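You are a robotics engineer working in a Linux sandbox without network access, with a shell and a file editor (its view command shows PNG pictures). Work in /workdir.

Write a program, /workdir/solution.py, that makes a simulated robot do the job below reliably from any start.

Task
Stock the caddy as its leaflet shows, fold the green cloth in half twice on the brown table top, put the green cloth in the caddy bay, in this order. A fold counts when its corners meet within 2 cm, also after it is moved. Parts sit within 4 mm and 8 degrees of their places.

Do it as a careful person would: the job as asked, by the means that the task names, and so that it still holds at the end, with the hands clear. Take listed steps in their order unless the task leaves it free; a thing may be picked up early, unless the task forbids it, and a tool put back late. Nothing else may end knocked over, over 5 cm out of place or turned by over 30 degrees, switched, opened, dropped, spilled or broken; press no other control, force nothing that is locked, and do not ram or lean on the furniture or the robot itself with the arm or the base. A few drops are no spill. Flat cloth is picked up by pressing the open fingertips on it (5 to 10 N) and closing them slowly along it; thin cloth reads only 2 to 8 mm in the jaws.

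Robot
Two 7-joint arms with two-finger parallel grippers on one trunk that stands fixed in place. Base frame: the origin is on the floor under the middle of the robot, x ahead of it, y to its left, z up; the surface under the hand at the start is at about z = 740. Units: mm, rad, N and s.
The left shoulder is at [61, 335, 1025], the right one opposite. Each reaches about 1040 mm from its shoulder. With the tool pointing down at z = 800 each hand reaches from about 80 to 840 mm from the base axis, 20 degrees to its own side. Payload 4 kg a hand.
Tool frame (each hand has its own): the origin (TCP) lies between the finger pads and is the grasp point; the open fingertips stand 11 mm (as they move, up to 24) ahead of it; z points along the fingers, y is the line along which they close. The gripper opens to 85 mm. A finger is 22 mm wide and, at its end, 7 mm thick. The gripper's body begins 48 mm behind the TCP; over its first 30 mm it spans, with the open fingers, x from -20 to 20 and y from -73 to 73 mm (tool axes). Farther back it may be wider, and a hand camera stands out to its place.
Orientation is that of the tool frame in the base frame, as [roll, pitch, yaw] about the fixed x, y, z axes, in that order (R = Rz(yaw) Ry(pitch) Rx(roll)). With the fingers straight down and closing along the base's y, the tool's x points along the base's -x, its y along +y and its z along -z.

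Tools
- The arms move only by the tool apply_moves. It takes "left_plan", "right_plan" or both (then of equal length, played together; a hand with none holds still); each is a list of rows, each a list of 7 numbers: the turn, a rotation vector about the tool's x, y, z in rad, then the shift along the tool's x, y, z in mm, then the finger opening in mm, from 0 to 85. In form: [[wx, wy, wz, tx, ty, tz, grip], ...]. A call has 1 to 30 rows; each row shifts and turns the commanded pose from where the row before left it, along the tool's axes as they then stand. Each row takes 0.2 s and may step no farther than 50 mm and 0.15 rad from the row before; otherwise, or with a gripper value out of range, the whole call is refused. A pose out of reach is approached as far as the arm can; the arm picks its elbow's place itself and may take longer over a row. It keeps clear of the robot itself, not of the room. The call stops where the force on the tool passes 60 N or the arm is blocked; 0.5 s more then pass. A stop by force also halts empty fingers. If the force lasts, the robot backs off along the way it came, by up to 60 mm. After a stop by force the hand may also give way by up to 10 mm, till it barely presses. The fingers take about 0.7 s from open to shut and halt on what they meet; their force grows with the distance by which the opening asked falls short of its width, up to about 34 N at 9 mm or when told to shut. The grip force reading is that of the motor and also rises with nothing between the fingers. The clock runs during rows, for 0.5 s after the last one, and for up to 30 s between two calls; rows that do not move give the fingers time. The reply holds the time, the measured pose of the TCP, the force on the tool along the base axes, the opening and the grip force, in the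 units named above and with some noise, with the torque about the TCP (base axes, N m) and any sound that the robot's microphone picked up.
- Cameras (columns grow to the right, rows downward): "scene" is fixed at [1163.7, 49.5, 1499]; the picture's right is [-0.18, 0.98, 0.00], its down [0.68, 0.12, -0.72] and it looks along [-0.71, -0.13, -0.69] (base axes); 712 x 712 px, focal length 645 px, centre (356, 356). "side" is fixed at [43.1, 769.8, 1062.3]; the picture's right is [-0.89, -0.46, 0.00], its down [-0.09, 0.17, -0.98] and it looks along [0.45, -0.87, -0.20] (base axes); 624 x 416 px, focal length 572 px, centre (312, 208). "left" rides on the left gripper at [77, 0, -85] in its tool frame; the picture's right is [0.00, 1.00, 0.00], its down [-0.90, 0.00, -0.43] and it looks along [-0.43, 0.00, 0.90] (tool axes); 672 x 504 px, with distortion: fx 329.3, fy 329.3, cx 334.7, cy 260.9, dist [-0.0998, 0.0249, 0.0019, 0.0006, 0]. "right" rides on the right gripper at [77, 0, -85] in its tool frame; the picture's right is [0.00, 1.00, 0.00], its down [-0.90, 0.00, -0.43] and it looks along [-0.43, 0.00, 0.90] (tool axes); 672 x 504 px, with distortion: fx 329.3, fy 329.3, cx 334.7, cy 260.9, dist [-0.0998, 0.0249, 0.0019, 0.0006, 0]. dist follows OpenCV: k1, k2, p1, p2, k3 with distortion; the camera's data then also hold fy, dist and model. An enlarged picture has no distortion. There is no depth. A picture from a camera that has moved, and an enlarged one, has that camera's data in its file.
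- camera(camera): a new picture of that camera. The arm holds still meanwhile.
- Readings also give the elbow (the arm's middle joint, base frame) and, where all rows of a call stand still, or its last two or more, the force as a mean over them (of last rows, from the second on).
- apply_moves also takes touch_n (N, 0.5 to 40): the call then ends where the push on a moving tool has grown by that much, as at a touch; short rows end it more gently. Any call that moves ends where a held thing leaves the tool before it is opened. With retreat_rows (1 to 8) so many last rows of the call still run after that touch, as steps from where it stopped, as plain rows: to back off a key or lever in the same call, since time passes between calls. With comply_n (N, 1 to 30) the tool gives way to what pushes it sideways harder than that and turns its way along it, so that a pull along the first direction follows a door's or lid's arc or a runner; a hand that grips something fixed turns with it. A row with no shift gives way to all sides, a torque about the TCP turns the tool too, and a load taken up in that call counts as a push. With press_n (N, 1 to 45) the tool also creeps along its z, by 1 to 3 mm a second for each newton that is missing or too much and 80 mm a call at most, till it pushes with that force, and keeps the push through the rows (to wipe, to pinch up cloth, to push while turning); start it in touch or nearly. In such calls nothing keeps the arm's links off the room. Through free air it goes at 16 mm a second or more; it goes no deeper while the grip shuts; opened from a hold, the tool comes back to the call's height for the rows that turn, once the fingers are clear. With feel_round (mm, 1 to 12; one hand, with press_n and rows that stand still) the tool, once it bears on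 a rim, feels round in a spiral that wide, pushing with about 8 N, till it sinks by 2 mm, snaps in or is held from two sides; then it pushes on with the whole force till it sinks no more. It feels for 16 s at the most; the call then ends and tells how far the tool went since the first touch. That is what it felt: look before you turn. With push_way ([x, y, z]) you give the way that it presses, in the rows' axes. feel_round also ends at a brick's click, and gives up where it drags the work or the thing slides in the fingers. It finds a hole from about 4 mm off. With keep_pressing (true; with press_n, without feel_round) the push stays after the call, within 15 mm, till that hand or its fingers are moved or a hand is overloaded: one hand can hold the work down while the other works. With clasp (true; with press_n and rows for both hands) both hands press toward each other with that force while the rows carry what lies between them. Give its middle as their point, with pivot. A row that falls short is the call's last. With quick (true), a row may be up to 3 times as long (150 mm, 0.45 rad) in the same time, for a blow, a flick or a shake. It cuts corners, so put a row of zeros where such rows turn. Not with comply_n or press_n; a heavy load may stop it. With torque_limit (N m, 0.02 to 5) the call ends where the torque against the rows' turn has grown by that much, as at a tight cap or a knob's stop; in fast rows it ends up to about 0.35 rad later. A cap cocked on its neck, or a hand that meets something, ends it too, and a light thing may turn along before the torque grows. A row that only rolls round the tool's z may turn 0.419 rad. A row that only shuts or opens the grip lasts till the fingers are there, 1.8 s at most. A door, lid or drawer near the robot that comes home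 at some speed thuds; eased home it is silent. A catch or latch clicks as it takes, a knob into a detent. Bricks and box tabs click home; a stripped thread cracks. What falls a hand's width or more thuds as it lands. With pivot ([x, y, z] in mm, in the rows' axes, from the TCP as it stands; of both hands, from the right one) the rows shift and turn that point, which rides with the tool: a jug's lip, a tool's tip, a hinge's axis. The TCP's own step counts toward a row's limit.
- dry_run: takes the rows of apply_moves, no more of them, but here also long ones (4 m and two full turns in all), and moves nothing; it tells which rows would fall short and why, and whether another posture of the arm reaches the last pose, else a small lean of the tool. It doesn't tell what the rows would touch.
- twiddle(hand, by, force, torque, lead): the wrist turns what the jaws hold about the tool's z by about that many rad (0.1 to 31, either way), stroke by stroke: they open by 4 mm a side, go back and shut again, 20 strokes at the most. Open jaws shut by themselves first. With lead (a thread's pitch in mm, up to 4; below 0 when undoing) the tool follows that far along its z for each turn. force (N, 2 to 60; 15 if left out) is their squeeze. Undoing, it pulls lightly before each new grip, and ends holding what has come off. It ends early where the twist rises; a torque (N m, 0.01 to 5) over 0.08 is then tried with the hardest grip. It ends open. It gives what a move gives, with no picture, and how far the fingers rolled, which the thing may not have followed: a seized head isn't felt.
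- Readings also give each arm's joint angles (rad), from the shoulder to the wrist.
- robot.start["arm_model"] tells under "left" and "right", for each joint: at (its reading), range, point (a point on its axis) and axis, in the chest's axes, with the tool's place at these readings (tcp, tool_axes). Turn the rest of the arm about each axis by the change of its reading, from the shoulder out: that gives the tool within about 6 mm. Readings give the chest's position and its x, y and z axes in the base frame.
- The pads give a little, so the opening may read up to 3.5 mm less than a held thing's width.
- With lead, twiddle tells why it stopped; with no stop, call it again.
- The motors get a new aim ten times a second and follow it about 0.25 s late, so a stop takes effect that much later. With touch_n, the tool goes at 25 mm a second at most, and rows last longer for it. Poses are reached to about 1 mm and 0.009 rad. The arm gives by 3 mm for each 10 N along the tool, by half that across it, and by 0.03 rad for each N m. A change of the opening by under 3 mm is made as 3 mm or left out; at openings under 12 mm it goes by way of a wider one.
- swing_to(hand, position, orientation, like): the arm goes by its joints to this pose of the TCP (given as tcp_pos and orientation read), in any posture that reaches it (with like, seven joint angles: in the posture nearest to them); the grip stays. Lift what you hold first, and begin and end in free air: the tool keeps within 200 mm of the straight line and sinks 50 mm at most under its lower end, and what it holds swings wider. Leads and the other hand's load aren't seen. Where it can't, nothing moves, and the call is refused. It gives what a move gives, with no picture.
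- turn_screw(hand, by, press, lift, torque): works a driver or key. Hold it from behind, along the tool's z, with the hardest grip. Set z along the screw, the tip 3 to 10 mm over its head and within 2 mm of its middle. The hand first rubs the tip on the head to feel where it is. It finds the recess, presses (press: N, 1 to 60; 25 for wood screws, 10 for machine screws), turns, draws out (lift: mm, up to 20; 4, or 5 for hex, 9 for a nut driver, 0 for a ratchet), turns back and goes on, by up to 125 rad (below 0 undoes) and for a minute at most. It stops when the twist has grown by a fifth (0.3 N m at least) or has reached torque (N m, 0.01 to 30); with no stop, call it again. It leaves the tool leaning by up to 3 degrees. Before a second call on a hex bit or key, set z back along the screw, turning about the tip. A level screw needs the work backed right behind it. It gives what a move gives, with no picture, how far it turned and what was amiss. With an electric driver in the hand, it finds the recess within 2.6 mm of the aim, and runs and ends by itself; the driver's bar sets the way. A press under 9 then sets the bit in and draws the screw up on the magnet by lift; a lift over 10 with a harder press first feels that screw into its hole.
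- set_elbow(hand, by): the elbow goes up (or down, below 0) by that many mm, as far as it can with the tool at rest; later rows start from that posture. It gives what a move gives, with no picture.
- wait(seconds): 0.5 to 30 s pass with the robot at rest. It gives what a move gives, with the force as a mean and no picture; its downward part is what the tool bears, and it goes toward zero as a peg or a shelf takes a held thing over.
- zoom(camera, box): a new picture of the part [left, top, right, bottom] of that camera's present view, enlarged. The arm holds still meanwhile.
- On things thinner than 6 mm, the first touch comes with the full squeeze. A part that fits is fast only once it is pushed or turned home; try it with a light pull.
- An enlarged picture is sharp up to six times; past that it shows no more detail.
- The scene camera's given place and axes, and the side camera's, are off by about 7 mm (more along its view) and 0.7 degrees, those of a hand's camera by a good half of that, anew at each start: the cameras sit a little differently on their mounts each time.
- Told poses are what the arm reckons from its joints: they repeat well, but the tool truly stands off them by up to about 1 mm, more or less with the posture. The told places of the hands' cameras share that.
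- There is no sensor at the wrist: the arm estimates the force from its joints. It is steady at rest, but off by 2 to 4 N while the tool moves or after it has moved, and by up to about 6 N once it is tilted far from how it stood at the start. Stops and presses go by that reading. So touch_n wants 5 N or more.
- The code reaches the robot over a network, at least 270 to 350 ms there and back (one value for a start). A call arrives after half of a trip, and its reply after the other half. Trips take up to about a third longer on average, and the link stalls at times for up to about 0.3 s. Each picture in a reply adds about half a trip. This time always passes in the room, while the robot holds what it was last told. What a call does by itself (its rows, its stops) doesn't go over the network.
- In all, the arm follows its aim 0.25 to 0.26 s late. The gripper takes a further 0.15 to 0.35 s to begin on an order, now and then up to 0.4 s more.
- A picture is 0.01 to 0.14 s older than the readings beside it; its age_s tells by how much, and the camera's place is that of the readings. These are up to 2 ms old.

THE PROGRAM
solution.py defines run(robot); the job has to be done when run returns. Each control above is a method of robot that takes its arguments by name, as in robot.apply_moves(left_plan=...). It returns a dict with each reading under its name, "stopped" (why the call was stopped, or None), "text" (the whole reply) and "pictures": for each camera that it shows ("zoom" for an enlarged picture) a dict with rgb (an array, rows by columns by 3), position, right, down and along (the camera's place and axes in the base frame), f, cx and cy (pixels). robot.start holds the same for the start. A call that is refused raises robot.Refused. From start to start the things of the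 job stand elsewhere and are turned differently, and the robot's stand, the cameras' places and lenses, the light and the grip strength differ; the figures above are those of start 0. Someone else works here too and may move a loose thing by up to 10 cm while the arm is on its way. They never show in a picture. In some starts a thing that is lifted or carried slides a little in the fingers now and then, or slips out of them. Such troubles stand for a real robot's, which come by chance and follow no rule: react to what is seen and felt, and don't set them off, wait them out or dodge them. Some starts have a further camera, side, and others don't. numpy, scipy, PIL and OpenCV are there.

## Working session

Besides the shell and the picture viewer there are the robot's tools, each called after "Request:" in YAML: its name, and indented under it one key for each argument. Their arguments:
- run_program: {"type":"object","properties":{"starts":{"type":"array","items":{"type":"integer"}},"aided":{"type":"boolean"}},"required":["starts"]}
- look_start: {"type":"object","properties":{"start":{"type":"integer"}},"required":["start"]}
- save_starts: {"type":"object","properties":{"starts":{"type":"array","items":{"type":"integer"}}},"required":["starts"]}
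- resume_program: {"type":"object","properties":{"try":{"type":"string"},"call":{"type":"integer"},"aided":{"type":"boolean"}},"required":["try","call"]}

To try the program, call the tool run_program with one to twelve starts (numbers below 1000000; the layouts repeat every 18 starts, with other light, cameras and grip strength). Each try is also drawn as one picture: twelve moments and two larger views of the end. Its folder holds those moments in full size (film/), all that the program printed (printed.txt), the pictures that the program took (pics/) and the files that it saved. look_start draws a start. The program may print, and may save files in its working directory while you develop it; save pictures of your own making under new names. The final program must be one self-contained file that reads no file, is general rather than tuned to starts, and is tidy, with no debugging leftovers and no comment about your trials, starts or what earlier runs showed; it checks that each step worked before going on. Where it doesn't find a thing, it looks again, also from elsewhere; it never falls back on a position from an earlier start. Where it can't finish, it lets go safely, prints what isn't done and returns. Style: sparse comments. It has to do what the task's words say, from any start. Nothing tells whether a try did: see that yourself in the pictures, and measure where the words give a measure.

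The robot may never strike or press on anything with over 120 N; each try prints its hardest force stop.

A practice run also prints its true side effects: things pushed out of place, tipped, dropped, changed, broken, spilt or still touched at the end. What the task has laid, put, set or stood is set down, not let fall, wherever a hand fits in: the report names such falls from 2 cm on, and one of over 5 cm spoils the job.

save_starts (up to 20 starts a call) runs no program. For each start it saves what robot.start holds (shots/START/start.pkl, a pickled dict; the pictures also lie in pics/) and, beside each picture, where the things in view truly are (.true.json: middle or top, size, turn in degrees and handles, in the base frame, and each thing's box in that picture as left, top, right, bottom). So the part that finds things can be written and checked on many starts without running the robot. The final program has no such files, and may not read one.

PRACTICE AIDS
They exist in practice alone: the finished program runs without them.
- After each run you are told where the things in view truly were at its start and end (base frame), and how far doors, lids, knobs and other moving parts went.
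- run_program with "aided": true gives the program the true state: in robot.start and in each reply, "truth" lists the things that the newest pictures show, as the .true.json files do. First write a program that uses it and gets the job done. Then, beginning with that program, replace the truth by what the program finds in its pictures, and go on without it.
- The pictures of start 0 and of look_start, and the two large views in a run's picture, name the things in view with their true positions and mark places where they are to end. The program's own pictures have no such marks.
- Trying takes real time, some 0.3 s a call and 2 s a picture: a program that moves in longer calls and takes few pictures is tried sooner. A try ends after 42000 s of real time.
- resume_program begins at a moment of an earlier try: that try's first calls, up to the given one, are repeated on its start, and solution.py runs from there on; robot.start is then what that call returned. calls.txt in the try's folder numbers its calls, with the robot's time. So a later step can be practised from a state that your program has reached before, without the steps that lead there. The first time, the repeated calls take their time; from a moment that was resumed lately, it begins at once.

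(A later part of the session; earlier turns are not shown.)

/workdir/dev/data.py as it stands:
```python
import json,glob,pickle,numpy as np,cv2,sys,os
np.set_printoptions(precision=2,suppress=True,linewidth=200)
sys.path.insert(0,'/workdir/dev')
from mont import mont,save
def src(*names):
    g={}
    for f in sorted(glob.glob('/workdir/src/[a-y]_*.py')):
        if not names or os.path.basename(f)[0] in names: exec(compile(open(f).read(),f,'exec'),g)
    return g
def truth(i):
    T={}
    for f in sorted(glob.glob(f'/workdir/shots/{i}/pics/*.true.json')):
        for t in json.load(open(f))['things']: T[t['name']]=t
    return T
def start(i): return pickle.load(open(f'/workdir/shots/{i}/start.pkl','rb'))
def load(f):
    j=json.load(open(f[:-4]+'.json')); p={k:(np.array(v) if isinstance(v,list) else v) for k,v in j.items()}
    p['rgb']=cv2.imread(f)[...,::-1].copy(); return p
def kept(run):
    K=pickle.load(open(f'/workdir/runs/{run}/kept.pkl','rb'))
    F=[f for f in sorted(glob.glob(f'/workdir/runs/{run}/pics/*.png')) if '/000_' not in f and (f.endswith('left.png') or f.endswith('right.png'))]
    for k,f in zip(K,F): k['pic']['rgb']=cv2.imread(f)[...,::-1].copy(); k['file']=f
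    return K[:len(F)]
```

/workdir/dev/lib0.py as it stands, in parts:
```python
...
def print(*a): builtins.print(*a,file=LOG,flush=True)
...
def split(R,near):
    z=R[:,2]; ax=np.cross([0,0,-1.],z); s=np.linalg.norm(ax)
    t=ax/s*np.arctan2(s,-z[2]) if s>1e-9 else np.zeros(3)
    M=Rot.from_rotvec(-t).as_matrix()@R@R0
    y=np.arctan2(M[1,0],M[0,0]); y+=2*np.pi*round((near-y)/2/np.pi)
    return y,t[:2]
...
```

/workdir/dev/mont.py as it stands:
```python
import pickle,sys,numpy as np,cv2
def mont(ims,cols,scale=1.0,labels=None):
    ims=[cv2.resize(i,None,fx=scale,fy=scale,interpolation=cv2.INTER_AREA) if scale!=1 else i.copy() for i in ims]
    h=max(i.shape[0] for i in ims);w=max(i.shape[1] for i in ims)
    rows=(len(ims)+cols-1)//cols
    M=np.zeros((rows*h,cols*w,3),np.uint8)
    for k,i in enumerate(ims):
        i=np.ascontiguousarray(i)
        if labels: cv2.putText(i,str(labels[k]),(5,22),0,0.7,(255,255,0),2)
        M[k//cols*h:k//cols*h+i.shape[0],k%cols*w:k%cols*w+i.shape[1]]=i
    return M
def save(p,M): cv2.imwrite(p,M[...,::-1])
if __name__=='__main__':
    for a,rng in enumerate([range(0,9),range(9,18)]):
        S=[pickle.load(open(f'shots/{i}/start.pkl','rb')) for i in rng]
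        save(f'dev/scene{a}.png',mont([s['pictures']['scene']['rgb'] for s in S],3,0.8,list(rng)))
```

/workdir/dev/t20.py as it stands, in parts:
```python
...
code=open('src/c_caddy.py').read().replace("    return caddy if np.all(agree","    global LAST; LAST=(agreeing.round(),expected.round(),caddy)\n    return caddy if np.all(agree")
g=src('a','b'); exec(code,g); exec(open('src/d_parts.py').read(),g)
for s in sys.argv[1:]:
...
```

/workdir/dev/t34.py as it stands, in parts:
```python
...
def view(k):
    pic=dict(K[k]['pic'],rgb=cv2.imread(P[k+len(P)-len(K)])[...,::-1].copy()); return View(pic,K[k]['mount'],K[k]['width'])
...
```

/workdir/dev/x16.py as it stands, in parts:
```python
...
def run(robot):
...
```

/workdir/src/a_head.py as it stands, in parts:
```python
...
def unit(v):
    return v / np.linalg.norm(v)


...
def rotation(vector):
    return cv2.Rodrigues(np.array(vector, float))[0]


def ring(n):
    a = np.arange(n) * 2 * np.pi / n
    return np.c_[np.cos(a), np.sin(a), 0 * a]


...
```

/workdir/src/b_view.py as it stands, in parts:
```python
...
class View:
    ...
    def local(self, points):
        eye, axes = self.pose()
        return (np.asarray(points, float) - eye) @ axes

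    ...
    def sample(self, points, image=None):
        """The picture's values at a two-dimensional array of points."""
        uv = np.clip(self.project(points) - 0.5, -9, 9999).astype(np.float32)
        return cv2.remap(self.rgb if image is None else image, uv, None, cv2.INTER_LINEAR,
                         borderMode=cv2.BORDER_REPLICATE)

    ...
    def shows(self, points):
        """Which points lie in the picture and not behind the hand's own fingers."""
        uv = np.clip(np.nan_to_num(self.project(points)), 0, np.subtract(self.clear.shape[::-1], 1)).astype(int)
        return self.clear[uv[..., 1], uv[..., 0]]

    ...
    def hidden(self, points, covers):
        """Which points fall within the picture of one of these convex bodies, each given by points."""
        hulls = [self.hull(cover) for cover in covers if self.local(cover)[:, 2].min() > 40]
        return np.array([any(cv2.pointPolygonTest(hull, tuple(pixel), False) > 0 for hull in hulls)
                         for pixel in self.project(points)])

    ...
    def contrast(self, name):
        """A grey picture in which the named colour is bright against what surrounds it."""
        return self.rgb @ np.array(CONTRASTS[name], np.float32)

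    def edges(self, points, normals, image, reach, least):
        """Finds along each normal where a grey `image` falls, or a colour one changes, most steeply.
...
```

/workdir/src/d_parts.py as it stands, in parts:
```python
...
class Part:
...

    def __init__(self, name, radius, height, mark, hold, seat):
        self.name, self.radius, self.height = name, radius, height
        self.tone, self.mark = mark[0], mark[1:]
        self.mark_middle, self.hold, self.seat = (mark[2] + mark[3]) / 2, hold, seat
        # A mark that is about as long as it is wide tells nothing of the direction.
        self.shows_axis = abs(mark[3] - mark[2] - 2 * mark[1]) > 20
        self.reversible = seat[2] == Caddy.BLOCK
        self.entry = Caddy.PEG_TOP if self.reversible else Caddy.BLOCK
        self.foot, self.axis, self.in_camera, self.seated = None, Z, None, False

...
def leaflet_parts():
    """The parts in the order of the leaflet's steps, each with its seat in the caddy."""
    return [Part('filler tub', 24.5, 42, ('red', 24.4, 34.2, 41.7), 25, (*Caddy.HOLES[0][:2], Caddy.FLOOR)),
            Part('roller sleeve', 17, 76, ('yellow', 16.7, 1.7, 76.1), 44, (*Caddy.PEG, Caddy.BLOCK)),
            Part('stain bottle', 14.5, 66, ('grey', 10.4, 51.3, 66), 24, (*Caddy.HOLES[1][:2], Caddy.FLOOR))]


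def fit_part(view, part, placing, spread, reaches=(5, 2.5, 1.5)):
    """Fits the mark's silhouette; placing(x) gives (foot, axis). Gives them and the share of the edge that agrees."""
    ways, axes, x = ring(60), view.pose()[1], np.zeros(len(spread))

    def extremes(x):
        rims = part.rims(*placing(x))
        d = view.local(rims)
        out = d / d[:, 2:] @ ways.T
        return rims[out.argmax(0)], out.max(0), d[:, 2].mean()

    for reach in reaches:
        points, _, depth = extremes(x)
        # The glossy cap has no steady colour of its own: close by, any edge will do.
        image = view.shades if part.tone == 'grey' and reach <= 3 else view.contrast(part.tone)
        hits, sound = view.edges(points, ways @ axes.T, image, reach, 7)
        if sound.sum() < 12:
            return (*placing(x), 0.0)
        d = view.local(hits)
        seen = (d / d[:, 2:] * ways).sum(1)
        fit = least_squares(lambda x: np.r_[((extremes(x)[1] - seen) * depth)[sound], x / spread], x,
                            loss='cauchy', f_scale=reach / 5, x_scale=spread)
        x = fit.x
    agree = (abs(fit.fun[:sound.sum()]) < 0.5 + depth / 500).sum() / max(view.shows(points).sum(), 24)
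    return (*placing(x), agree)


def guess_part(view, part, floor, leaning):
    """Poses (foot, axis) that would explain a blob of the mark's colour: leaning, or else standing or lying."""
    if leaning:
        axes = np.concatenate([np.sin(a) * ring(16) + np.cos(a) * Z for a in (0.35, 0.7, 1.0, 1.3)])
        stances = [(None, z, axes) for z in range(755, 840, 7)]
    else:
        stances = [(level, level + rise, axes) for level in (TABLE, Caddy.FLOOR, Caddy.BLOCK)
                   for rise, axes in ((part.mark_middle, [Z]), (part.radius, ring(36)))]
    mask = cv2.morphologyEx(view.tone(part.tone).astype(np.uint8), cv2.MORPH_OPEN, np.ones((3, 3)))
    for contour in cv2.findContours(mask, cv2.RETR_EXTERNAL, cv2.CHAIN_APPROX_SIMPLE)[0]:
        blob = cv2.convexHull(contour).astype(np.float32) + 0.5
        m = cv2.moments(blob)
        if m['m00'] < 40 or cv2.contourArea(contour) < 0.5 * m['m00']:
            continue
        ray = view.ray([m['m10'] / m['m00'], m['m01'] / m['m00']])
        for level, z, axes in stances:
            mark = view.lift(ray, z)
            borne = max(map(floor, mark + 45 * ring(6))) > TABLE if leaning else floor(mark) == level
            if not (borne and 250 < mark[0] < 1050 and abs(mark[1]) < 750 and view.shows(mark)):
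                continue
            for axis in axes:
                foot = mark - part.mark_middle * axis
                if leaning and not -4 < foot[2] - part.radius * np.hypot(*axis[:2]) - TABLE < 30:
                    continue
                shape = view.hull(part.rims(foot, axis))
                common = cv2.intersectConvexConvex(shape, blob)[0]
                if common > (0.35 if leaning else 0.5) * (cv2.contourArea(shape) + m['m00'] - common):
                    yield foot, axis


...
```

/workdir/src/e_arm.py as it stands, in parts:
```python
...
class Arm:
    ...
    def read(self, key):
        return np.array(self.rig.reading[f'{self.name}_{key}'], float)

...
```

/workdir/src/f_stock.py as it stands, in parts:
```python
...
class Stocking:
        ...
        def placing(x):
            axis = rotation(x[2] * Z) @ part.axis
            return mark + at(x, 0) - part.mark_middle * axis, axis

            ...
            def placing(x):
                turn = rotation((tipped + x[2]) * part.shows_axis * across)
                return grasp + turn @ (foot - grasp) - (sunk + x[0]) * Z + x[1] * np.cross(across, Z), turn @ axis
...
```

View /workdir/dev/a.png

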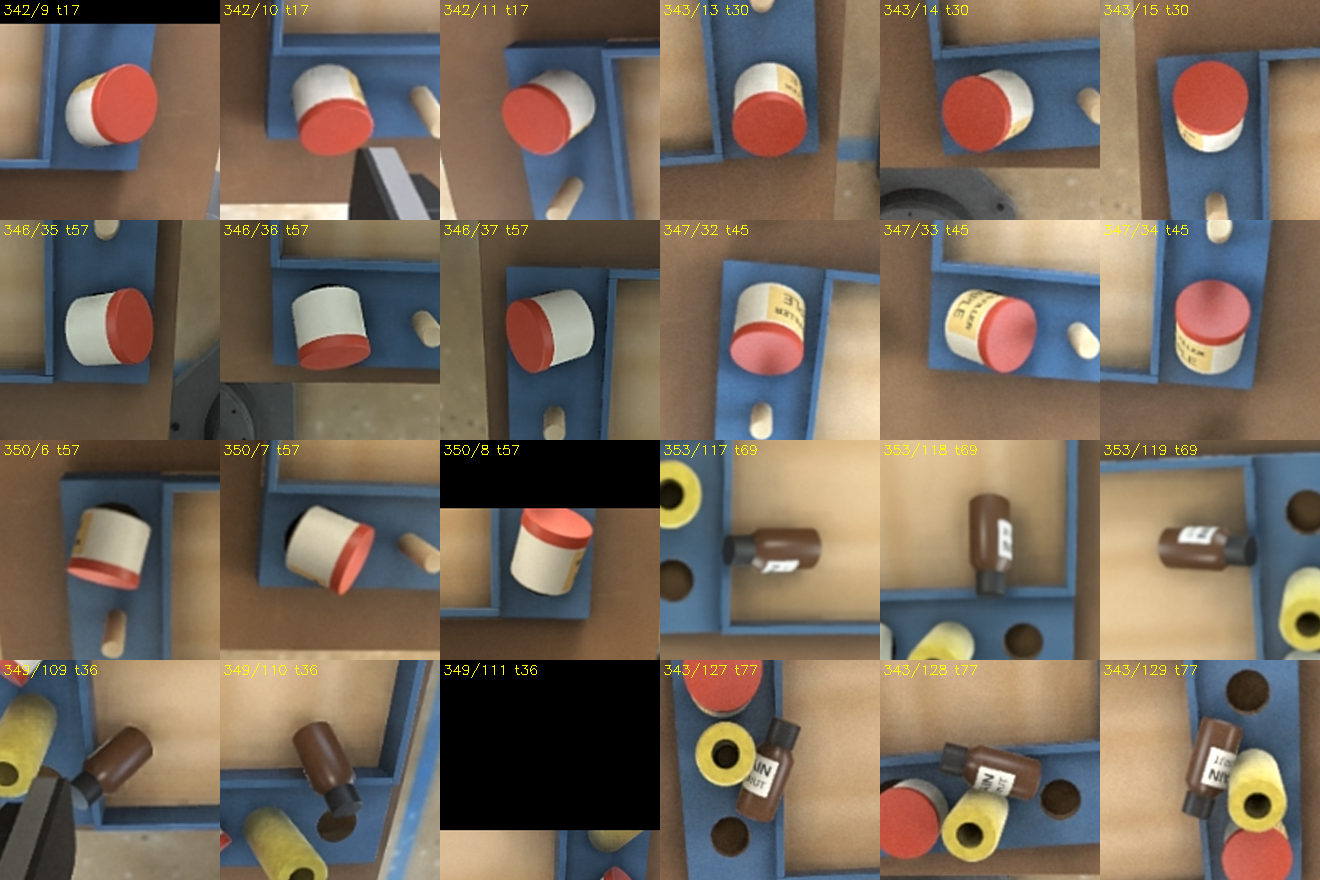

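```bash
cd /workdir; cp -r src dev/src_040; python3 - <<'E'
p='src/d_parts.py'; s=open(p).read()
a=s.index('def fit_part('); b=s.index('def guess_part(')
s=s[:a]+'''def fit_part(views, part, placing, spread, reaches=(5, 2.5, 1.5)):
    """Fits the mark's silhouette; placing(x) gives (foot, axis). Gives them and the share of the edge that agrees."""
    ways, x, cameras = ring(60), np.zeros(len(spread)), [view.pose() for view in views]

    def extremes(x):
        rims = part.rims(*placing(x))
        d = np.array([(rims - eye) @ axes for eye, axes in cameras])
        out = d / d[..., 2:] @ ways.T
        return rims[out.argmax(1)], out.max(1), d[..., 2].mean()

    def search(view, points, reach):
        # The glossy cap has no steady colour of its own: close by, any edge will do.
        image = view.shades if part.tone == 'grey' and reach <= 3 else view.contrast(part.tone)
        hits, sound = view.edges(points, ways @ view.pose()[1].T, image, reach, 7)
        d = view.local(hits)
        return (d / d[:, 2:] * ways).sum(1), sound, view.shows(points)

    for reach in reaches:
        points, _, depth = extremes(x)
        seen, sound, shown = map(np.array, zip(*map(partial(search, reach=reach), views, points)))
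        if sound.sum() < 12:
            return (*placing(x), 0.0)
        fit = least_squares(lambda x: np.r_[((extremes(x)[1] - seen) * depth)[sound], x / spread], x,
                            loss='cauchy', f_scale=reach / 5, x_scale=spread)
        x = fit.x
    agree = (abs(fit.fun[:sound.sum()]) < 0.5 + depth / 500).sum() / max(shown.sum(), 24 * len(views))
    return (*placing(x), agree)


'''+s[b:]
open(p,'w').write(s)
p='src/f_stock.py'; s=open(p).read()
s=s.replace('fit_part(view, part','fit_part([view], part')
open(p,'w').write(s)
E
cat > dev/cases.py <<'E'
import re
from data import *
NAME=dict(filler='filler tub',roller='roller sleeve',stain='stain bottle')
def cases(run,which,distinct=True):
    L=open(f'/workdir/runs/{run}/log.txt').read().split('\n'); K=None; last=None
    for l in L:
        m=re.match(r'\s+spot (None|\[.*?\]) (\w+)\s+pic (\d+)',l)
        if not m or m.group(2)!=which: continue
        K=K or kept(run); n=int(m.group(3))
        if n>=len(K): continue
        t=K[n]['truth'][NAME[which]]; key=(tuple(np.round(np.array(t['centre'])/3)),round(t.get('tilt',0)/4))
        if t['centre'][2]<700 or (distinct and key==last): continue
        last=key
        yield n,K[n-2:n+1],t,K[n]['truth']['blue caddy']
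def setup(g,ks,c):
    return [g['View'](k['pic'],k['mount'],k['width']) for k in ks], g['Caddy'](*c['centre'][:2],np.radians(c['yaw']+90))
E
cat > dev/t53.py <<'E'
from cases import *
from multiprocessing import Pool
import time
which=sys.argv[1]
def work(run):
    g=src('a','b','c','d'); g['note']=lambda *a:None; out=[]
    part={p.name:p for p in g['leaflet_parts']()}[NAME[which]]; rotation,Z=g['rotation'],g['Z']
    for n,ks,t,c in cases(run,which):
        views,caddy=setup(g,ks,c)
        pose=g['spot_part'](views,part,caddy.floor)
        if pose is None: out.append(f'{run[-3:]} {n} tilt {t["tilt"]} NONE'); continue
        def err(p): return p[0]+p[1]*part.height/2-t['centre'], round(np.degrees(np.arccos(np.clip(p[1][2],-1,1))))
        mark=pose[0]+part.mark_middle*pose[1]
        def free(x,t0=np.zeros(3)):
            axis=rotation(x[3:])@rotation(t0)@pose[1]; return mark+x[:3]-part.mark_middle*axis,axis
        def bound(x):
            axis=rotation(x[2]*Z)@pose[1]; return mark+g['at'](x,0)-part.mark_middle*axis,axis
        b=g['fit_part'](views,part,bound,np.array([15,15,.2]),(8,5,2.5,1.5)); t0=time.time()
        f=g['fit_part'](views,part,free,np.array([15,15,15,.5,.5,.5]),(8,8,5,2.5,1.5))
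        out.append(f'{run[-3:]} {n:3} tilt {t["tilt"]:2} | {err(b)[1]:2} {np.linalg.norm(err(b)[0]):4.1f} {b[2]:.2f} | {err(f)[1]:2} {err(f)[0].round(1)} {f[2]:.2f} {time.time()-t0:.1f}s')
    return out
if __name__=='__main__':
    with Pool(4) as p: R=sum(p.map(work,[f'040_start{s}' for s in range(342,354)]),[])
    open(f'/workdir/dev/t53_{which}.txt','w').write('\n'.join(R)); print(len(R))
E
nproc; cd dev; time OMP_NUM_THREADS=1 python3 t53.py filler; sort -k4,4n t53_filler.txt | tr -s ' ' | awk 'NR%2==0'
```

```text
2
101
343 2 tilt 0 | 0 3.9 0.48 | 4 [-4.1 -1.4 0.7] 0.49 0.5s
343 23 tilt 0 | 0 16.2 0.51 | 8 [ 2.2 -1.9 1.9] 0.99 0.5s
344 2 tilt 0 | 0 7.0 0.55 | 18 [ 5. -14.2 21.5] 0.53 0.4s
344 53 tilt 0 | 0 1.7 1.00 | 7 [-1. -3.3 3.3] 1.00 0.2s
344 101 tilt 0 | 0 1.4 1.00 | 9 [ 1.6 -2.1 0.2] 1.00 0.6s
345 50 tilt 0 | 0 0.8 1.00 | 2 [ 0.7 1.3 -0.2] 1.00 0.4s
345 118 tilt 0 | 0 1.6 1.00 | 5 [ 0.4 0.2 -1. ] 1.00 0.2s
346 8 tilt 0 | 43 22.4 0.52 | 38 [-7.8 -7.2 7.4] 0.64 0.5s
346 25 tilt 0 | 0 8.0 0.83 | 1 [ 0.3 -0.8 -0. ] 1.00 0.5s
347 8 tilt 0 | 0 0.5 1.00 | 6 [ 1.6 -1.2 0.8] 1.00 0.2s
348 2 tilt 0 | 0 7.1 0.52 | 19 [ 8.1 -10.2 10.5] 0.62 0.5s
348 19 tilt 0 | 0 16.2 0.57 | 11 [ 1.6 -2.9 2.9] 0.99 0.6s
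349 20 tilt 0 | 0 1.2 1.00 | 4 [ 0. 2.1 -0.8] 1.00 0.5s
351 2 tilt 0 | 0 1.3 0.43 | 11 [-2.5 -8.1 14.4] 0.72 0.3s
351 22 tilt 0 | 0 1.8 1.00 | 1 [ 0.3 -1.9 -0.8] 1.00 0.1s
352 7 tilt 0 | 0 1.2 1.00 | 3 [-0.5 -1.4 0.4] 1.00 0.7s
352 33 tilt 0 | 0 0.8 1.00 | 2 [-0.8 -0. -1.3] 1.00 0.2s
353 2 tilt 0 | 0 4.5 0.49 | 15 [ 3.6 -0.5 4. ] 0.48 0.2s
348 50 tilt 12 | 0 6.1 0.95 | 6 [ 3.2 -3.5 1.5] 1.00 0.5s
342 8 tilt 17 NONE
345 20 tilt 19 | 0 10.1 0.93 | 19 [0.2 1.8 1.4] 1.00 0.2s
342 85 tilt 21 | 0 14.1 0.57 | 21 [-0.1 -0.8 -1.3] 0.99 0.1s
342 181 tilt 21 | 0 8.1 0.88 | 18 [ 1.3 -1. 0.7] 0.98 0.1s
348 41 tilt 21 | 0 9.9 0.94 | 2 [ 7.5 -1.1 -2.5] 0.99 0.4s
342 46 tilt 22 | 0 9.3 0.93 | 4 [-1. -7.4 -1. ] 0.89 0.9s
342 73 tilt 22 | 0 9.1 0.98 | 4 [-0.7 -7. -2.6] 0.98 0.4s
342 124 tilt 22 | 0 8.5 0.93 | 21 [ 1.5 -0.4 0.6] 1.00 0.3s
344 43 tilt 22 | 0 9.3 0.89 | 25 [-0.9 -1.4 1.9] 1.00 0.2s
342 32 tilt 27 | 0 10.4 0.90 | 26 [ 0.7 -0.1 -1.3] 0.99 0.3s
347 87 tilt 27 | 0 11.5 0.78 | 23 [-1.2 -1.5 -1.5] 0.98 0.4s
343 15 tilt 30 | 0 11.3 0.81 | 29 [0.9 0.5 0. ] 0.99 0.3s
342 19 tilt 37 | 0 11.6 0.62 | 36 [ 1.3 -0.2 0.7] 1.00 0.1s
347 60 tilt 40 | 0 14.8 0.60 | 40 [-0.3 -0.6 0.1] 1.00 0.1s
348 32 tilt 43 | 0 17.2 0.54 | 43 [ 0.7 -0.5 -0.1] 0.97 0.2s
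347 34 tilt 45 | 0 17.6 0.52 | 54 [ -6.8 -23.8 1.4] 0.71 0.1s
344 8 tilt 54 NONE
346 115 tilt 55 | 90 11.0 0.28 | 55 [-0.5 -1.3 -0.7] 0.99 0.1s
346 37 tilt 57 | 58 2.1 1.00 | 57 [ 0. -0.4 -0.4] 1.00 0.1s
349 45 tilt 57 | 90 10.4 0.89 | 94 [2.3 2.9 7.3] 0.83 0.4s
353 19 tilt 57 | 61 2.1 0.87 | 57 [ 0.8 0.6 -0.1] 1.00 0.1s
350 48 tilt 58 | 90 10.8 0.77 | 106 [ 3.3 1.8 12.2] 0.69 0.4s
344 20 tilt 88 | 90 2.3 0.64 | 90 [-2.1 -1.6 -2.9] 0.69 0.4s
344 83 tilt 88 | 74 3.1 0.52 | 78 [-4.4 -0.2 -8.6] 0.60 0.8s
345 37 tilt 88 | 90 1.5 0.73 | 90 [ 0. 1.3 -1.6] 0.76 0.4s
345 61 tilt 88 | 80 0.8 0.75 | 87 [-0.7 1.2 -4.3] 0.70 0.3s
345 84 tilt 88 | 77 6.9 0.66 | 84 [-1.4 0. -3. ] 0.61 0.4s
345 102 tilt 88 NONE
349 8 tilt 88 | 90 1.4 0.99 | 88 [-1. 0.8 -1. ] 1.00 0.1s
349 151 tilt 88 | 90 0.8 0.88 | 88 [-0.1 0.7 -1. ] 0.88 0.2s
352 21 tilt 88 | 90 0.8 0.97 | 89 [-0.1 -0.7 -2.4] 0.98 0.2s
real	0m48.114s
user	1m31.329s
sys	0m3.472s
```

```bash
cd /workdir; F='grep -v -E "^    (flat|lean)|spot.*(roller|stain)|^  caddy|^STOP.*as much|route|in hand|^MISHAP.*where"'; for s in 346 349 350 353; do echo == $s; eval $F runs/040_start$s/log.txt | sed -n '/LANDED.*tilt 57/,/RESULT/p' | head -13 | cut -c1-100 | tr -s ' ' | sed 's/filler //'; done;  echo == 349B; grep -v -E "^    (flat|lean)|spot.*(roller|filler)|^  caddy|^STOP.*as much|route|in hand|^MISHAP.*where" runs/040_start349/log.txt | sed -n '/LANDED stain/,/RESULT/p' | cut -c1-100 | tr -s ' '| sed 's/stain //' | head -48
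```

```text
== 346
LANDED tub [-131.9 59.6 777. ] tilt 57 pic 37
 grasp merit 35
SHORT [ 366.5 -305.7 895. 3.4 -0.5 -0.1 0. 67. ] time_s: 230.8
left_tcp_pos: [380.2, 480.0, 1020.2]
left_orientation: [-3.14, -0.003, 1.572]
left_contact_force: [-1.9, -0.7, -1.5]
left_moment: [0.09, -0.21, 0.02]
left_grip_width: 85.0
left_finger_force: 0.0
left_joint angles: [-0.386, 0.141, 0.061, 1.792, -0.005, 1.208, -1.126]
left_elbow: [113.0, 357.0, 1441.1]
right_tcp_pos: [368.7, -308.8, 912.8]
right_orientation: [3.07, -0.44, 0.387]
== 349
LANDED tub [-129.8 56.7 777. ] tilt 57 pic 31
 grasp merit 8
 measure 0.37 0.55 pic 32 err [0.1 3.1 9.5] tilt 57 t 193.6
 measure 0.27 0.35 pic 33 err [1.2 1.7 9.5] tilt 57 t 195.3
 caddy [0.2 0.1 0. ]
 flat [-0.8 -0.6 0. ] 0.86 1.62
 flat roller [0. 0. 1.] 0.82 1.22
 flat stain [0. 0. 1.] 0.79 1.78
 spot [-0.8 -0.6 0. ] pic 37 err [2.4 2.8 9.5] tilt 57 t 209.2
 grasp merit 20
 measure 0.23 0.38 pic 38 err [-2.3 1.7 9.5] tilt 57 t 215.1
 caddy [-0. 0.1 0. ]
 flat [-0.8 -0.6 0. ] 0.86 1.65
== 350
LANDED tub [-129.3 55.5 777. ] tilt 57 pic 8
 grasp merit 19
 measure 0.32 0.42 pic 9 err [1. 0.2 9.5] tilt 57 t 64.6
 measure 0.20 0.29 pic 10 err [0.9 0.2 9.5] tilt 57 t 66.4
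 caddy [0.1 0.2 0. ]
 flat [-0.3 -0.9 0. ] 0.78 1.63
 flat roller [0. 0. 1.] 0.83 1.81
 flat stain [0.8 0.6 0. ] 0.29 0.61
 lean stain [-0.1 -0.8 0.5] 0.21 0.23
 spot [-0.3 -0.9 0. ] pic 14 err [2.4 2.5 9.5] tilt 57 t 80.4
 grasp merit 19
 measure 0.30 0.42 pic 15 err [1.8 1. 9.5] tilt 57 t 88.8
 caddy [-0. -0.1 0. ]
== 353
LANDED tub [-132.6 60.2 776. ] tilt 57 pic 19
 grasp merit 34
 measure 0.63 0.83 pic 20 err [ 2.7 2.5 -1.7] tilt 57 t 122.2
 measure 0.55 0.80 pic 21 err [ 2.7 1.9 -1.7] tilt 57 t 128.7
SHORT [ 424.6 -302.3 785.5 3.1 -0.5 0. 0. 67. ] time_s: 131.8
left_tcp_pos: [380.0, 480.0, 1020.1]
left_orientation: [-3.138, -0.002, 1.566]
left_contact_force: [1.0, 0.6, 1.0]
left_moment: [-0.16, 0.27, -0.06]
left_grip_width: 85.0
left_finger_force: 0.1
left_joint angles: [-0.405, 0.143, 0.04, 1.791, -0.003, 1.21, -1.121]
left_elbow: [112.9, 359.0, 1441.0]
== 349B
LANDED bottle [-75.4 -39.6 780. ] tilt 36 pic 111
 grasp merit 7
 measure 0.35 0.47 pic 112 err [ 3. 4.4 -0.9] tilt 36 t 603.4
 measure 0.53 0.08 pic 113 err [ 4.8 1.4 -0.9] tilt 36 t 605.1
 spot [-0.4 -0.2 0.9] pic 117 err [-0.2 0.5 13.9] tilt 36 t 619.2
 grasp merit 50
 measure 0.33 0.55 pic 118 err [ 3.3 1.7 13.9] tilt 36 t 630.4
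 measure 0.42 0.58 pic 119 err [ 7.6 4.6 13.9] tilt 36 t 632.0
grip bottle 21.6 0.5 tilt 0.0 yaw -2.7
MISHAP the bottle is not in the jaws
 spot [-0.6 -0.2 0.7] pic 123 err [ 1.2 2.1 -3.2] tilt 36 t 653.3
 grasp merit 2
nudge [ 0.1 -0.9 -7.8] [0.2 1.6 0.5] [0.9 0.4 0. ]
 spot [-0.4 0. 0.9] pic 126 err [ -5.8 -12.2 3.5] tilt 90 t 683.9
 grasp merit 31
 measure 0.47 0.24 pic 127 err [-13.5 -15.4 3.5] tilt 90 t 692.5
 measure 0.40 0.26 pic 128 err [-13.8 -10.6 3.5] tilt 90 t 695.1
grip bottle 34.5 44.3 tilt 0.5 yaw 3.04
MISHAP the bottle is not in the jaws
 spot [-1. 0.1 0. ] pic 132 err [ 4.6 -0.9 0.5] tilt 90 t 722.8
 grasp merit 4
 measure 0.00 0.12 pic 133 err [ 4.6 -0.9 0.5] tilt 90 t 727.9
 spot [-1. 0.1 0. ] pic 137 err [ 1.9 -1.2 0.5] tilt 90 t 742.5
 grasp merit 4
nudge [ 0.3 0.4 -0.4] [0. 0.6 2.1] [0.8 0.6 0. ]
 spot [0.3 0.1 0.9] pic 140 err [-21.3 1.1 23.9] tilt 90 t 774.9
 grasp merit 53
 measure 0.40 -0.04 pic 141 err [-20.2 0.1 23.9] tilt 90 t 786.9
 spot [-1. 0. 0.1] pic 145 err [1. 0.4 5.2] tilt 90 t 800.8
 grasp merit 3
 measure 0.77 0.42 pic 146 err [-0.6 1.5 5.2] tilt 90 t 809.5
 measure 0.50 0.26 pic 147 err [-1.8 2.5 5.2] tilt 90 t 811.2
grip bottle 34.8 43.4 tilt 0.0 yaw 3.13
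MISHAP the bottle is not in the jaws
 spot [-1. 0. 0.] pic 151 err [ 4.8 -0.1 0.5] tilt 90 t 836.6
 grasp merit 4
nudge [-0.3 -0.4 -0.5] [ 0.5 -0.9 1.4] [0.7 0.7 0. ]
 spot None pic 154 err None tilt 90 t 865.4
 spot None pic 157 err None tilt 90 t 878.6
 spot None pic 160 err None tilt 90 t 891.4
 spot [-1. 0.2 0.1] pic 163 err [1.9 5.7 5.4] tilt 90 t 906.5
 grasp merit []
nudge [ 0.5 0.3 -5.1] [-0.9 1.5 2.3] [0.8 0.6 0. ]
 spot None pic 166 err None tilt 90 t 933.7
 spot None pic 169 err None tilt 90 t 946.4
 spot None pic 172 err None tilt 90 t 960.4
 spot [-1. 0.1 0. ] pic 175 err [ 0.6 -1.7 0.5] tilt 90 t 974.5
 grasp merit 5
```

```bash
cd /workdir; for s in 348 352; do echo == $s; grep -E "DROP|LANDED|RESULT|^grip|nudge|MISHAP|route" runs/040_start$s/log.txt | grep -B4 "FAILED" | cut -c1-110; done; echo; grep -E "flat stain|lean stain|spot.*stain" runs/040_start353/log.txt | tail -22 | tr -s ' ' | cut -c1-80 | head -12; echo; grep -B8 -A2 "TRIAL filler tub 1" runs/040_start351/log.txt | cut -c1-330
```

```text
== 348
grip filler tub 48.7 20.3 tilt -0.15 yaw 3.93
  route 47 48 48 48 48 48 48 47 19 9 9
  route 9 9 19 47 48 48 48 48 48 48 48
DROP row 7 of 12 left 47
RESULT FAILED filler tub the filler tub was not found [-590.1   -1.6   24. ] 88
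--
grip stain bottle 28.7 20.9 tilt 0.0 yaw 1.57
  route 55 56 56 48 48 48 48 48 48 48 23
  route 23 48 48 48 48 48 48 48 48 48 47
DROP row 13 of 15 left 29
RESULT FAILED stain bottle the stain bottle was not found [-201.5 -207.7   15. ] 90
== 352
RESULT ok stain bottle 40 0
grip stain bottle 28.5 19.3 tilt 0.0 yaw 1.57
  route 48 48 48 48 48 48 48 48 48 48 48
DROP row 13 of 30 left 42
RESULT FAILED stain bottle the stain bottle was not found [-226.1 -154.6   15. ] 90

 spot [-0.6 0.1 0.8] stain pic 162 err [-0.1 -0.6 -2.7] tilt 70 t 863.8
 flat stain [0.8 0.6 0. ] 0.26 0.26
 lean stain [-0.9 0. 0.5] 0.64 1.6
 spot [-0.9 0. 0.5] stain pic 168 err [ 2.8 -0.9 -0. ] tilt 70 t 888.7
 flat stain [-0.4 -0.9 0. ] 0.3 0.3
 lean stain [-0.5 0.1 0.8] 0.46 1.44
 spot [-0.5 0.1 0.8] stain pic 171 err [-1.9 -1. 2.3] tilt 71 t 922.9
 flat stain [-0.3 -0.9 0. ] 0.28 0.28
 lean stain [ 0.7 -0.6 0.5] 0.21 0.24
 spot None stain pic 176 err None tilt 71 t 947.5
 flat stain [0. 0. 1.] 0.19 0.28
 lean stain [-0.5 0.4 0.8] 0.2 0.83

right_grip_width: 48.4
right_finger_force: 26.1
right_joint angles: [0.284, 1.44, 0.548, 0.04, -0.546, 1.667, -0.239]
right_elbow: [463.0, -219.0, 1077.0]
right hand out of reach, approached as far as the arm can: row 13 (row 13: joint 4 at its end (1 is at the shoulder); short by 19.0 mm and 0.035 rad)
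right joints allow a turn about the tool's z of: [2.793, -3.142]
chest position: [0.0, 0.1, 1024.8]
chest axes: [[1.0, 0.0, 0.0], [0.0, 1.0, 0.0], [0.0, 0.0, 1.0]]
TRIAL filler tub 1 the right hand fell short of a pose
  route 9 9 9 9 9 9 9 47 48 48 48
SHORT [ 636.7 -324.6  831.9    4.7   -0.    -0.     0.    42. ] time_s: 96.7
```

```bash
cd /workdir; grep -h "right hand out of reach\|right hand.*short" runs/040_start*/log.txt | cut -c1-200 | sed 's/right hand out of reach, approached as far as the arm can: //' | sed 's/row [0-9]*//g; s/by [0-9.]* mm and [0-9.]* rad//g' | sort | uniq -c | sort -rn | head; grep -h -A17 "^SHORT" runs/040_start346/log.txt runs/040_start353/log.txt runs/040_start351/log.txt| grep -E "^SHORT|right_joint|right_elbow|right hand" | cut -c1-220 | awk 'NR<=4 || (NR>40 && NR<=44)'; grep -c "^SHORT" runs/040_start*/log.txt | tr '\n' ' '
cat > dev/t54.py <<'E'
from cases import *
K=kept('040_start350'); ims=[]
for n in (91,92,93): 
    k=K[n]; g=src('a','b'); v=g['View'](k['pic'],k['mount']); t=k['truth']['stain bottle']; c=np.array(t['centre'])
    a=np.radians(t['yaw']); P=g['grid']((-50,-50),(50,50),0.25,0)+c
    ims.append(v.sample(P)[...,::-1].astype(np.uint8))
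cv2.imwrite('/workdir/dev/a.png',np.hstack(ims))
E
cd dev; python3 t54.py
```

```text
      4  (: joint 4 at its end (1 is at the shoulder); short )
      2 MISHAP the right hand fell short of a pose
      1 TRIAL filler tub 1 the right hand fell short of a pose
      1 RESULT FAILED filler tub the right hand fell short of a pose [164.8 167.  761. ] 0
SHORT [ 366.5 -305.7  895.     3.4   -0.5   -0.1    0.    67. ] time_s: 230.8
right_joint angles: [0.309, -0.028, 0.356, 2.536, -0.48, 0.227, 0.867]
right_elbow: [52.1, -338.9, 1445.1]
right hand out of reach, approached as far as the arm can: row 11 (row 11: joint 4 at its end (1 is at the shoulder); short by 4.0 mm and 0.035 rad)
runs/040_start342/log.txt:0 runs/040_start343/log.txt:0 runs/040_start344/log.txt:0 runs/040_start345/log.txt:0 runs/040_start346/log.txt:1 runs/040_start347/log.txt:0 runs/040_start348/log.txt:0 runs/040_start349/log.txt:0 runs/040_start350/log.txt:0 runs/040_start351/log.txt:2 runs/040_start352/log.txt:0 runs/040_start353/log.txt:1 
```

View /workdir/dev/a.png

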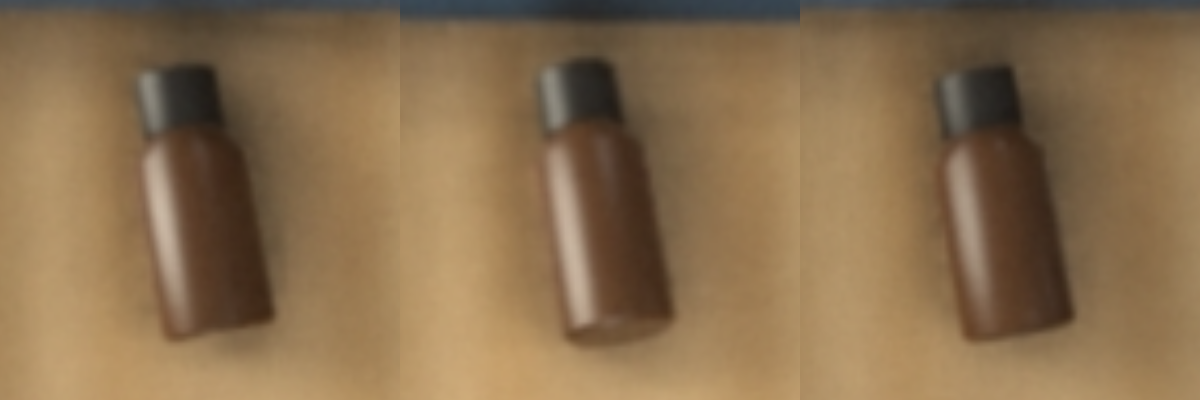

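```bash
cd /workdir; python3 - <<'E'
p='src/d_parts.py'; s=open(p).read()
a=s.index('def fit_part('); b=s.index('def guess_part(')
s=s[:a]+'''def outline_hits(view, part, foot, axis, reach, whole):
    """Seeks the outline of the mark, or of the `whole` part, in the picture. Gives the number of places tried
    and a row for each hit: the camera's place, the tangent plane's normal, the radius and height of its rim."""
    sight = unit(foot + part.mark_middle * axis - view.eye)
    side = unit(np.cross(axis, sight))
    ways = ring(60) @ np.array([side, np.cross(sight, side), sight])
    shapes = [part.mark, part.barrel] if whole and part.barrel else [part.mark]
    tried, rows = 0, []
    for shape in shapes:
        radius, low, high = shape
        normals, heights = ways, np.where(ways @ axis > 0, high, low)
        if shape is part.barrel:
            normals, heights = ways[ways @ axis < 0][::2], heights[ways @ axis < 0][::2]
        if whole:
            along = np.arange(low + 3, high, 2.5 / max(np.linalg.norm(np.cross(axis, sight)), 0.1))
            normals, heights = np.r_[normals, np.repeat([side, -side], len(along), 0)], np.r_[heights, along, along]
        outward = normals - np.outer(normals @ axis, axis)
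        points = foot + np.outer(heights, axis) + radius * outward / np.linalg.norm(outward, axis=1)[:, None]
        # The glossy cap has no steady colour of its own: close by, any edge will do.
        any_edge = shape is part.barrel or part.tone == 'grey' and reach <= 3
        hits, sound = view.edges(points, normals, view.shades if any_edge else view.contrast(part.tone), reach, 7)
        shown = view.shows(points)
        if len(shapes) > 1 and (shape is part.mark) == (axis @ sight > 0):
            shown &= ~view.hidden(points, [part.rims(foot, axis, shapes[shape is part.mark])])
        normals = np.cross(hits - view.eye, np.cross(normals, sight))
        normals /= np.linalg.norm(normals, axis=1)[:, None]
        tried += shown.sum()
        rows.append(np.c_[np.tile(view.eye, (len(hits), 1)), normals, radius + 0 * heights, heights][sound & shown])
    return tried, np.concatenate(rows)


def fit_part(views, part, placing, spread, reaches=(5, 2.5, 1.5), whole=False):
    """Fits the outline; placing(x) gives (foot, axis). Gives them and the share of the outline that agrees."""
    def misses(x):
        foot, axis = placing(x)
        slant = normals @ axis
        return ((foot - eyes) * normals).sum(1) + heights * slant + radii * np.sqrt(np.maximum(1 - slant ** 2, 0))

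    x = np.zeros(len(spread))
    for reach in reaches:
        tried, rows = zip(*(outline_hits(view, part, *placing(x), reach, whole) for view in views))
        rows = np.concatenate(rows)
        if len(rows) < 12:
            return (*placing(x), 0.0)
        eyes, normals, radii, heights = rows[:, :3], rows[:, 3:6], rows[:, 6], rows[:, 7]
        x = least_squares(lambda x: np.r_[misses(x), x / spread], x, loss='cauchy', f_scale=reach / 5, x_scale=spread).x
    close = abs(misses(x)) < 0.5 + np.linalg.norm(placing(x)[0] - eyes, axis=1) / 600
    return (*placing(x), close.sum() / max(sum(tried), 24 * len(views)))


'''+s[b:]
s=s.replace('''    def __init__(self, name, radius, height, mark, hold, seat):
        self.name, self.radius, self.height = name, radius, height
''','''    def __init__(self, name, radius, height, mark, barrel, hold, seat):
        self.name, self.radius, self.height, self.barrel = name, radius, height, barrel and (radius, *barrel)
''')
s=s.replace("41.7), 25,","41.7), (0, 34), 25,").replace("76.1), 44,","76.1), None, 44,").replace("66), 24,","66), (0, 44), 24,")
open(p,'w').write(s)
E
cat > dev/t53.py <<'E'
from cases import *
from multiprocessing import Pool
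import time
which=sys.argv[1]
def work(run):
    g=src('a','b','c','d'); g['note']=lambda *a:None; out=[]
    part={p.name:p for p in g['leaflet_parts']()}[NAME[which]]; rotation,Z=g['rotation'],g['Z']
    for n,ks,t,c in cases(run,which):
        if n==2: continue
        views,caddy=setup(g,ks,c)
        if sum(bool(v.shows(np.array(t['centre']))) for v in views)<2: continue
        pose=g['spot_part'](views,part,caddy.floor)
        if pose is None: out.append(f'{run[-3:]} {n} tilt {t["tilt"]} NONE'); continue
        def err(p): return p[0]+p[1]*part.height/2-t['centre'], round(np.degrees(np.arccos(np.clip(p[1][2],-1,1))))
        mark=pose[0]+part.mark_middle*pose[1]
        def free(x,t0=np.zeros(3)):
            axis=rotation(x[3:])@rotation(t0)@pose[1]; return mark+x[:3]-part.mark_middle*axis,axis
        def bound(x):
            axis=rotation(x[2]*Z)@pose[1]; return mark+g['at'](x,0)-part.mark_middle*axis,axis
        b=g['fit_part'](views,part,bound,np.array([15,15,.2]),(8,5,2.5,1.5),True); t0=time.time()
        f=g['fit_part'](views,part,free,np.array([15,15,15,.5,.5,.5]),(8,8,5,2.5,1.5),True)
        out.append(f'{run[-3:]} {n:3} tilt {t["tilt"]:2} | {err(b)[1]:2} {np.linalg.norm(err(b)[0]):4.1f} {b[2]:.2f} | {err(f)[1]:2} {np.linalg.norm(err(f)[0]):.1f} {f[2]:.2f} {time.time()-t0:.1f}s')
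    return out
if __name__=='__main__':
    with Pool(2) as p: R=sum(p.map(work,[f'040_start{s}' for s in range(342,354)]),[])
    open(f'/workdir/dev/t53_{which}.txt','w').write('\n'.join(R)); print(len(R))
E
cd dev; time OMP_NUM_THREADS=1 python3 t53.py filler; sort -k4,4n t53_filler.txt | tr -s ' ' | cut -d' ' -f1,2,4-12 | awk 'NR%2==0' | paste - -
```

```text
86
343 23 0 | 0 16.2 0.50 | 1 1.3 1.00	344 26 0 | 0 1.3 0.90 | 6 3.0 0.89
344 72 0 | 0 1.6 0.88 | 4 2.5 0.89	345 50 0 | 0 0.9 0.91 | 8 2.2 0.90
345 118 0 | 0 1.6 0.93 | 9 0.9 0.90	346 14 0 | 0 0.7 0.95 | 3 0.8 0.95
347 8 0 | 0 0.5 1.00 | 1 0.7 0.99	348 8 0 | 0 1.2 0.99 | 1 2.2 0.99
349 20 0 | 0 1.2 0.93 | 5 2.7 0.90	351 22 0 | 0 1.8 0.94 | 1 2.3 0.95
352 14 0 | 0 1.3 0.99 | 1 1.4 0.98	352 44 0 | 0 1.0 0.97 | 1 1.9 0.99
348 50 12 | 0 6.0 0.89 | 11 2.6 0.99	352 58 18 | 0 8.3 0.87 | 7 2.5 0.92
344 49 20 | 0 7.9 0.82 | 3 3.9 0.87	342 163 21 | 0 9.9 0.57 | 21 0.9 0.92
342 194 21 | 0 9.1 0.69 | 21 0.8 0.92	342 43 22 | 0 8.7 0.81 | 6 8.4 0.86
342 52 22 | 0 9.0 0.79 | 4 6.2 0.84	342 110 22 | 0 8.5 0.82 | 6 4.9 0.83
342 139 22 | 0 8.5 0.81 | 8 3.7 0.89	342 32 27 | 0 10.3 0.77 | 1 7.8 0.77
347 87 27 | 0 11.1 0.83 | 5 9.3 0.83	343 15 30 | 0 11.3 0.69 | 11 11.3 0.70
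342 19 37 | 0 11.5 0.64 | 35 1.1 0.99	347 60 40 | 0 12.4 0.62 | 33 19.8 0.56
348 32 43 | 0 13.4 0.43 | 42 1.3 0.99	347 34 45 | 0 17.9 0.51 | 43 2.6 1.00
345 31 54 | 55 1.7 0.91 | 53 1.3 0.97	344 60 57 | 0 19.6 0.34 | 29 10.9 0.47
349 31 57 | 90 10.1 0.60 | 57 3.5 0.98	350 8 57 | 90 9.9 0.53 | 56 0.8 0.98
353 112 57 | 90 11.5 0.68 | 96 3.9 0.73	350 22 59 | 90 10.7 0.65 | 58 1.4 1.00
344 66 88 | 90 1.1 0.66 | 91 3.5 0.66	344 95 88 | 90 1.3 0.64 | 92 4.3 0.72
345 44 88 | 90 1.5 0.71 | 90 3.2 0.79	345 67 88 | 90 1.5 0.70 | 90 3.8 0.76
345 96 88 | 85 5.0 0.67 | 87 5.5 0.68	345 111 88 | 90 1.4 0.73 | 90 3.6 0.83
349 14 88 | 90 1.3 0.63 | 90 3.1 0.76	349 181 88 | 90 1.3 0.75 | 90 5.2 0.82
352 27 88 | 90 0.9 0.61 | 91 5.1 0.73	
real	0m46.369s
user	1m15.773s
sys	0m1.969s
```

```bash
cd /workdir; cat > dev/t54.py <<'E'
from cases import *
g=src('a','b'); ims=[]
for run,ns in (('040_start349',(9,10,15,16)),('040_start345',(45,46))):
  K=kept(run)
  for n in ns:
    k=K[n]; v=g['View'](k['pic'],k['mount']); t=k['truth']['filler tub']; c=np.array(t['centre'])
    P=g['grid']((-37.5,-37.5),(37.5,37.5),0.25,0)+c
    im=v.sample(P)[...,::-1].astype(np.uint8).copy(); cv2.putText(im,f"{t['tilt']} {v.local(c)[2]:.0f}",(3,14),0,0.5,(0,255,255),1); ims.append(im)
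cv2.imwrite('/workdir/dev/a.png',np.vstack([np.hstack(ims[:3]),np.hstack(ims[3:])]))
E
cd dev; python3 t54.py
```

```text
(no output)
```

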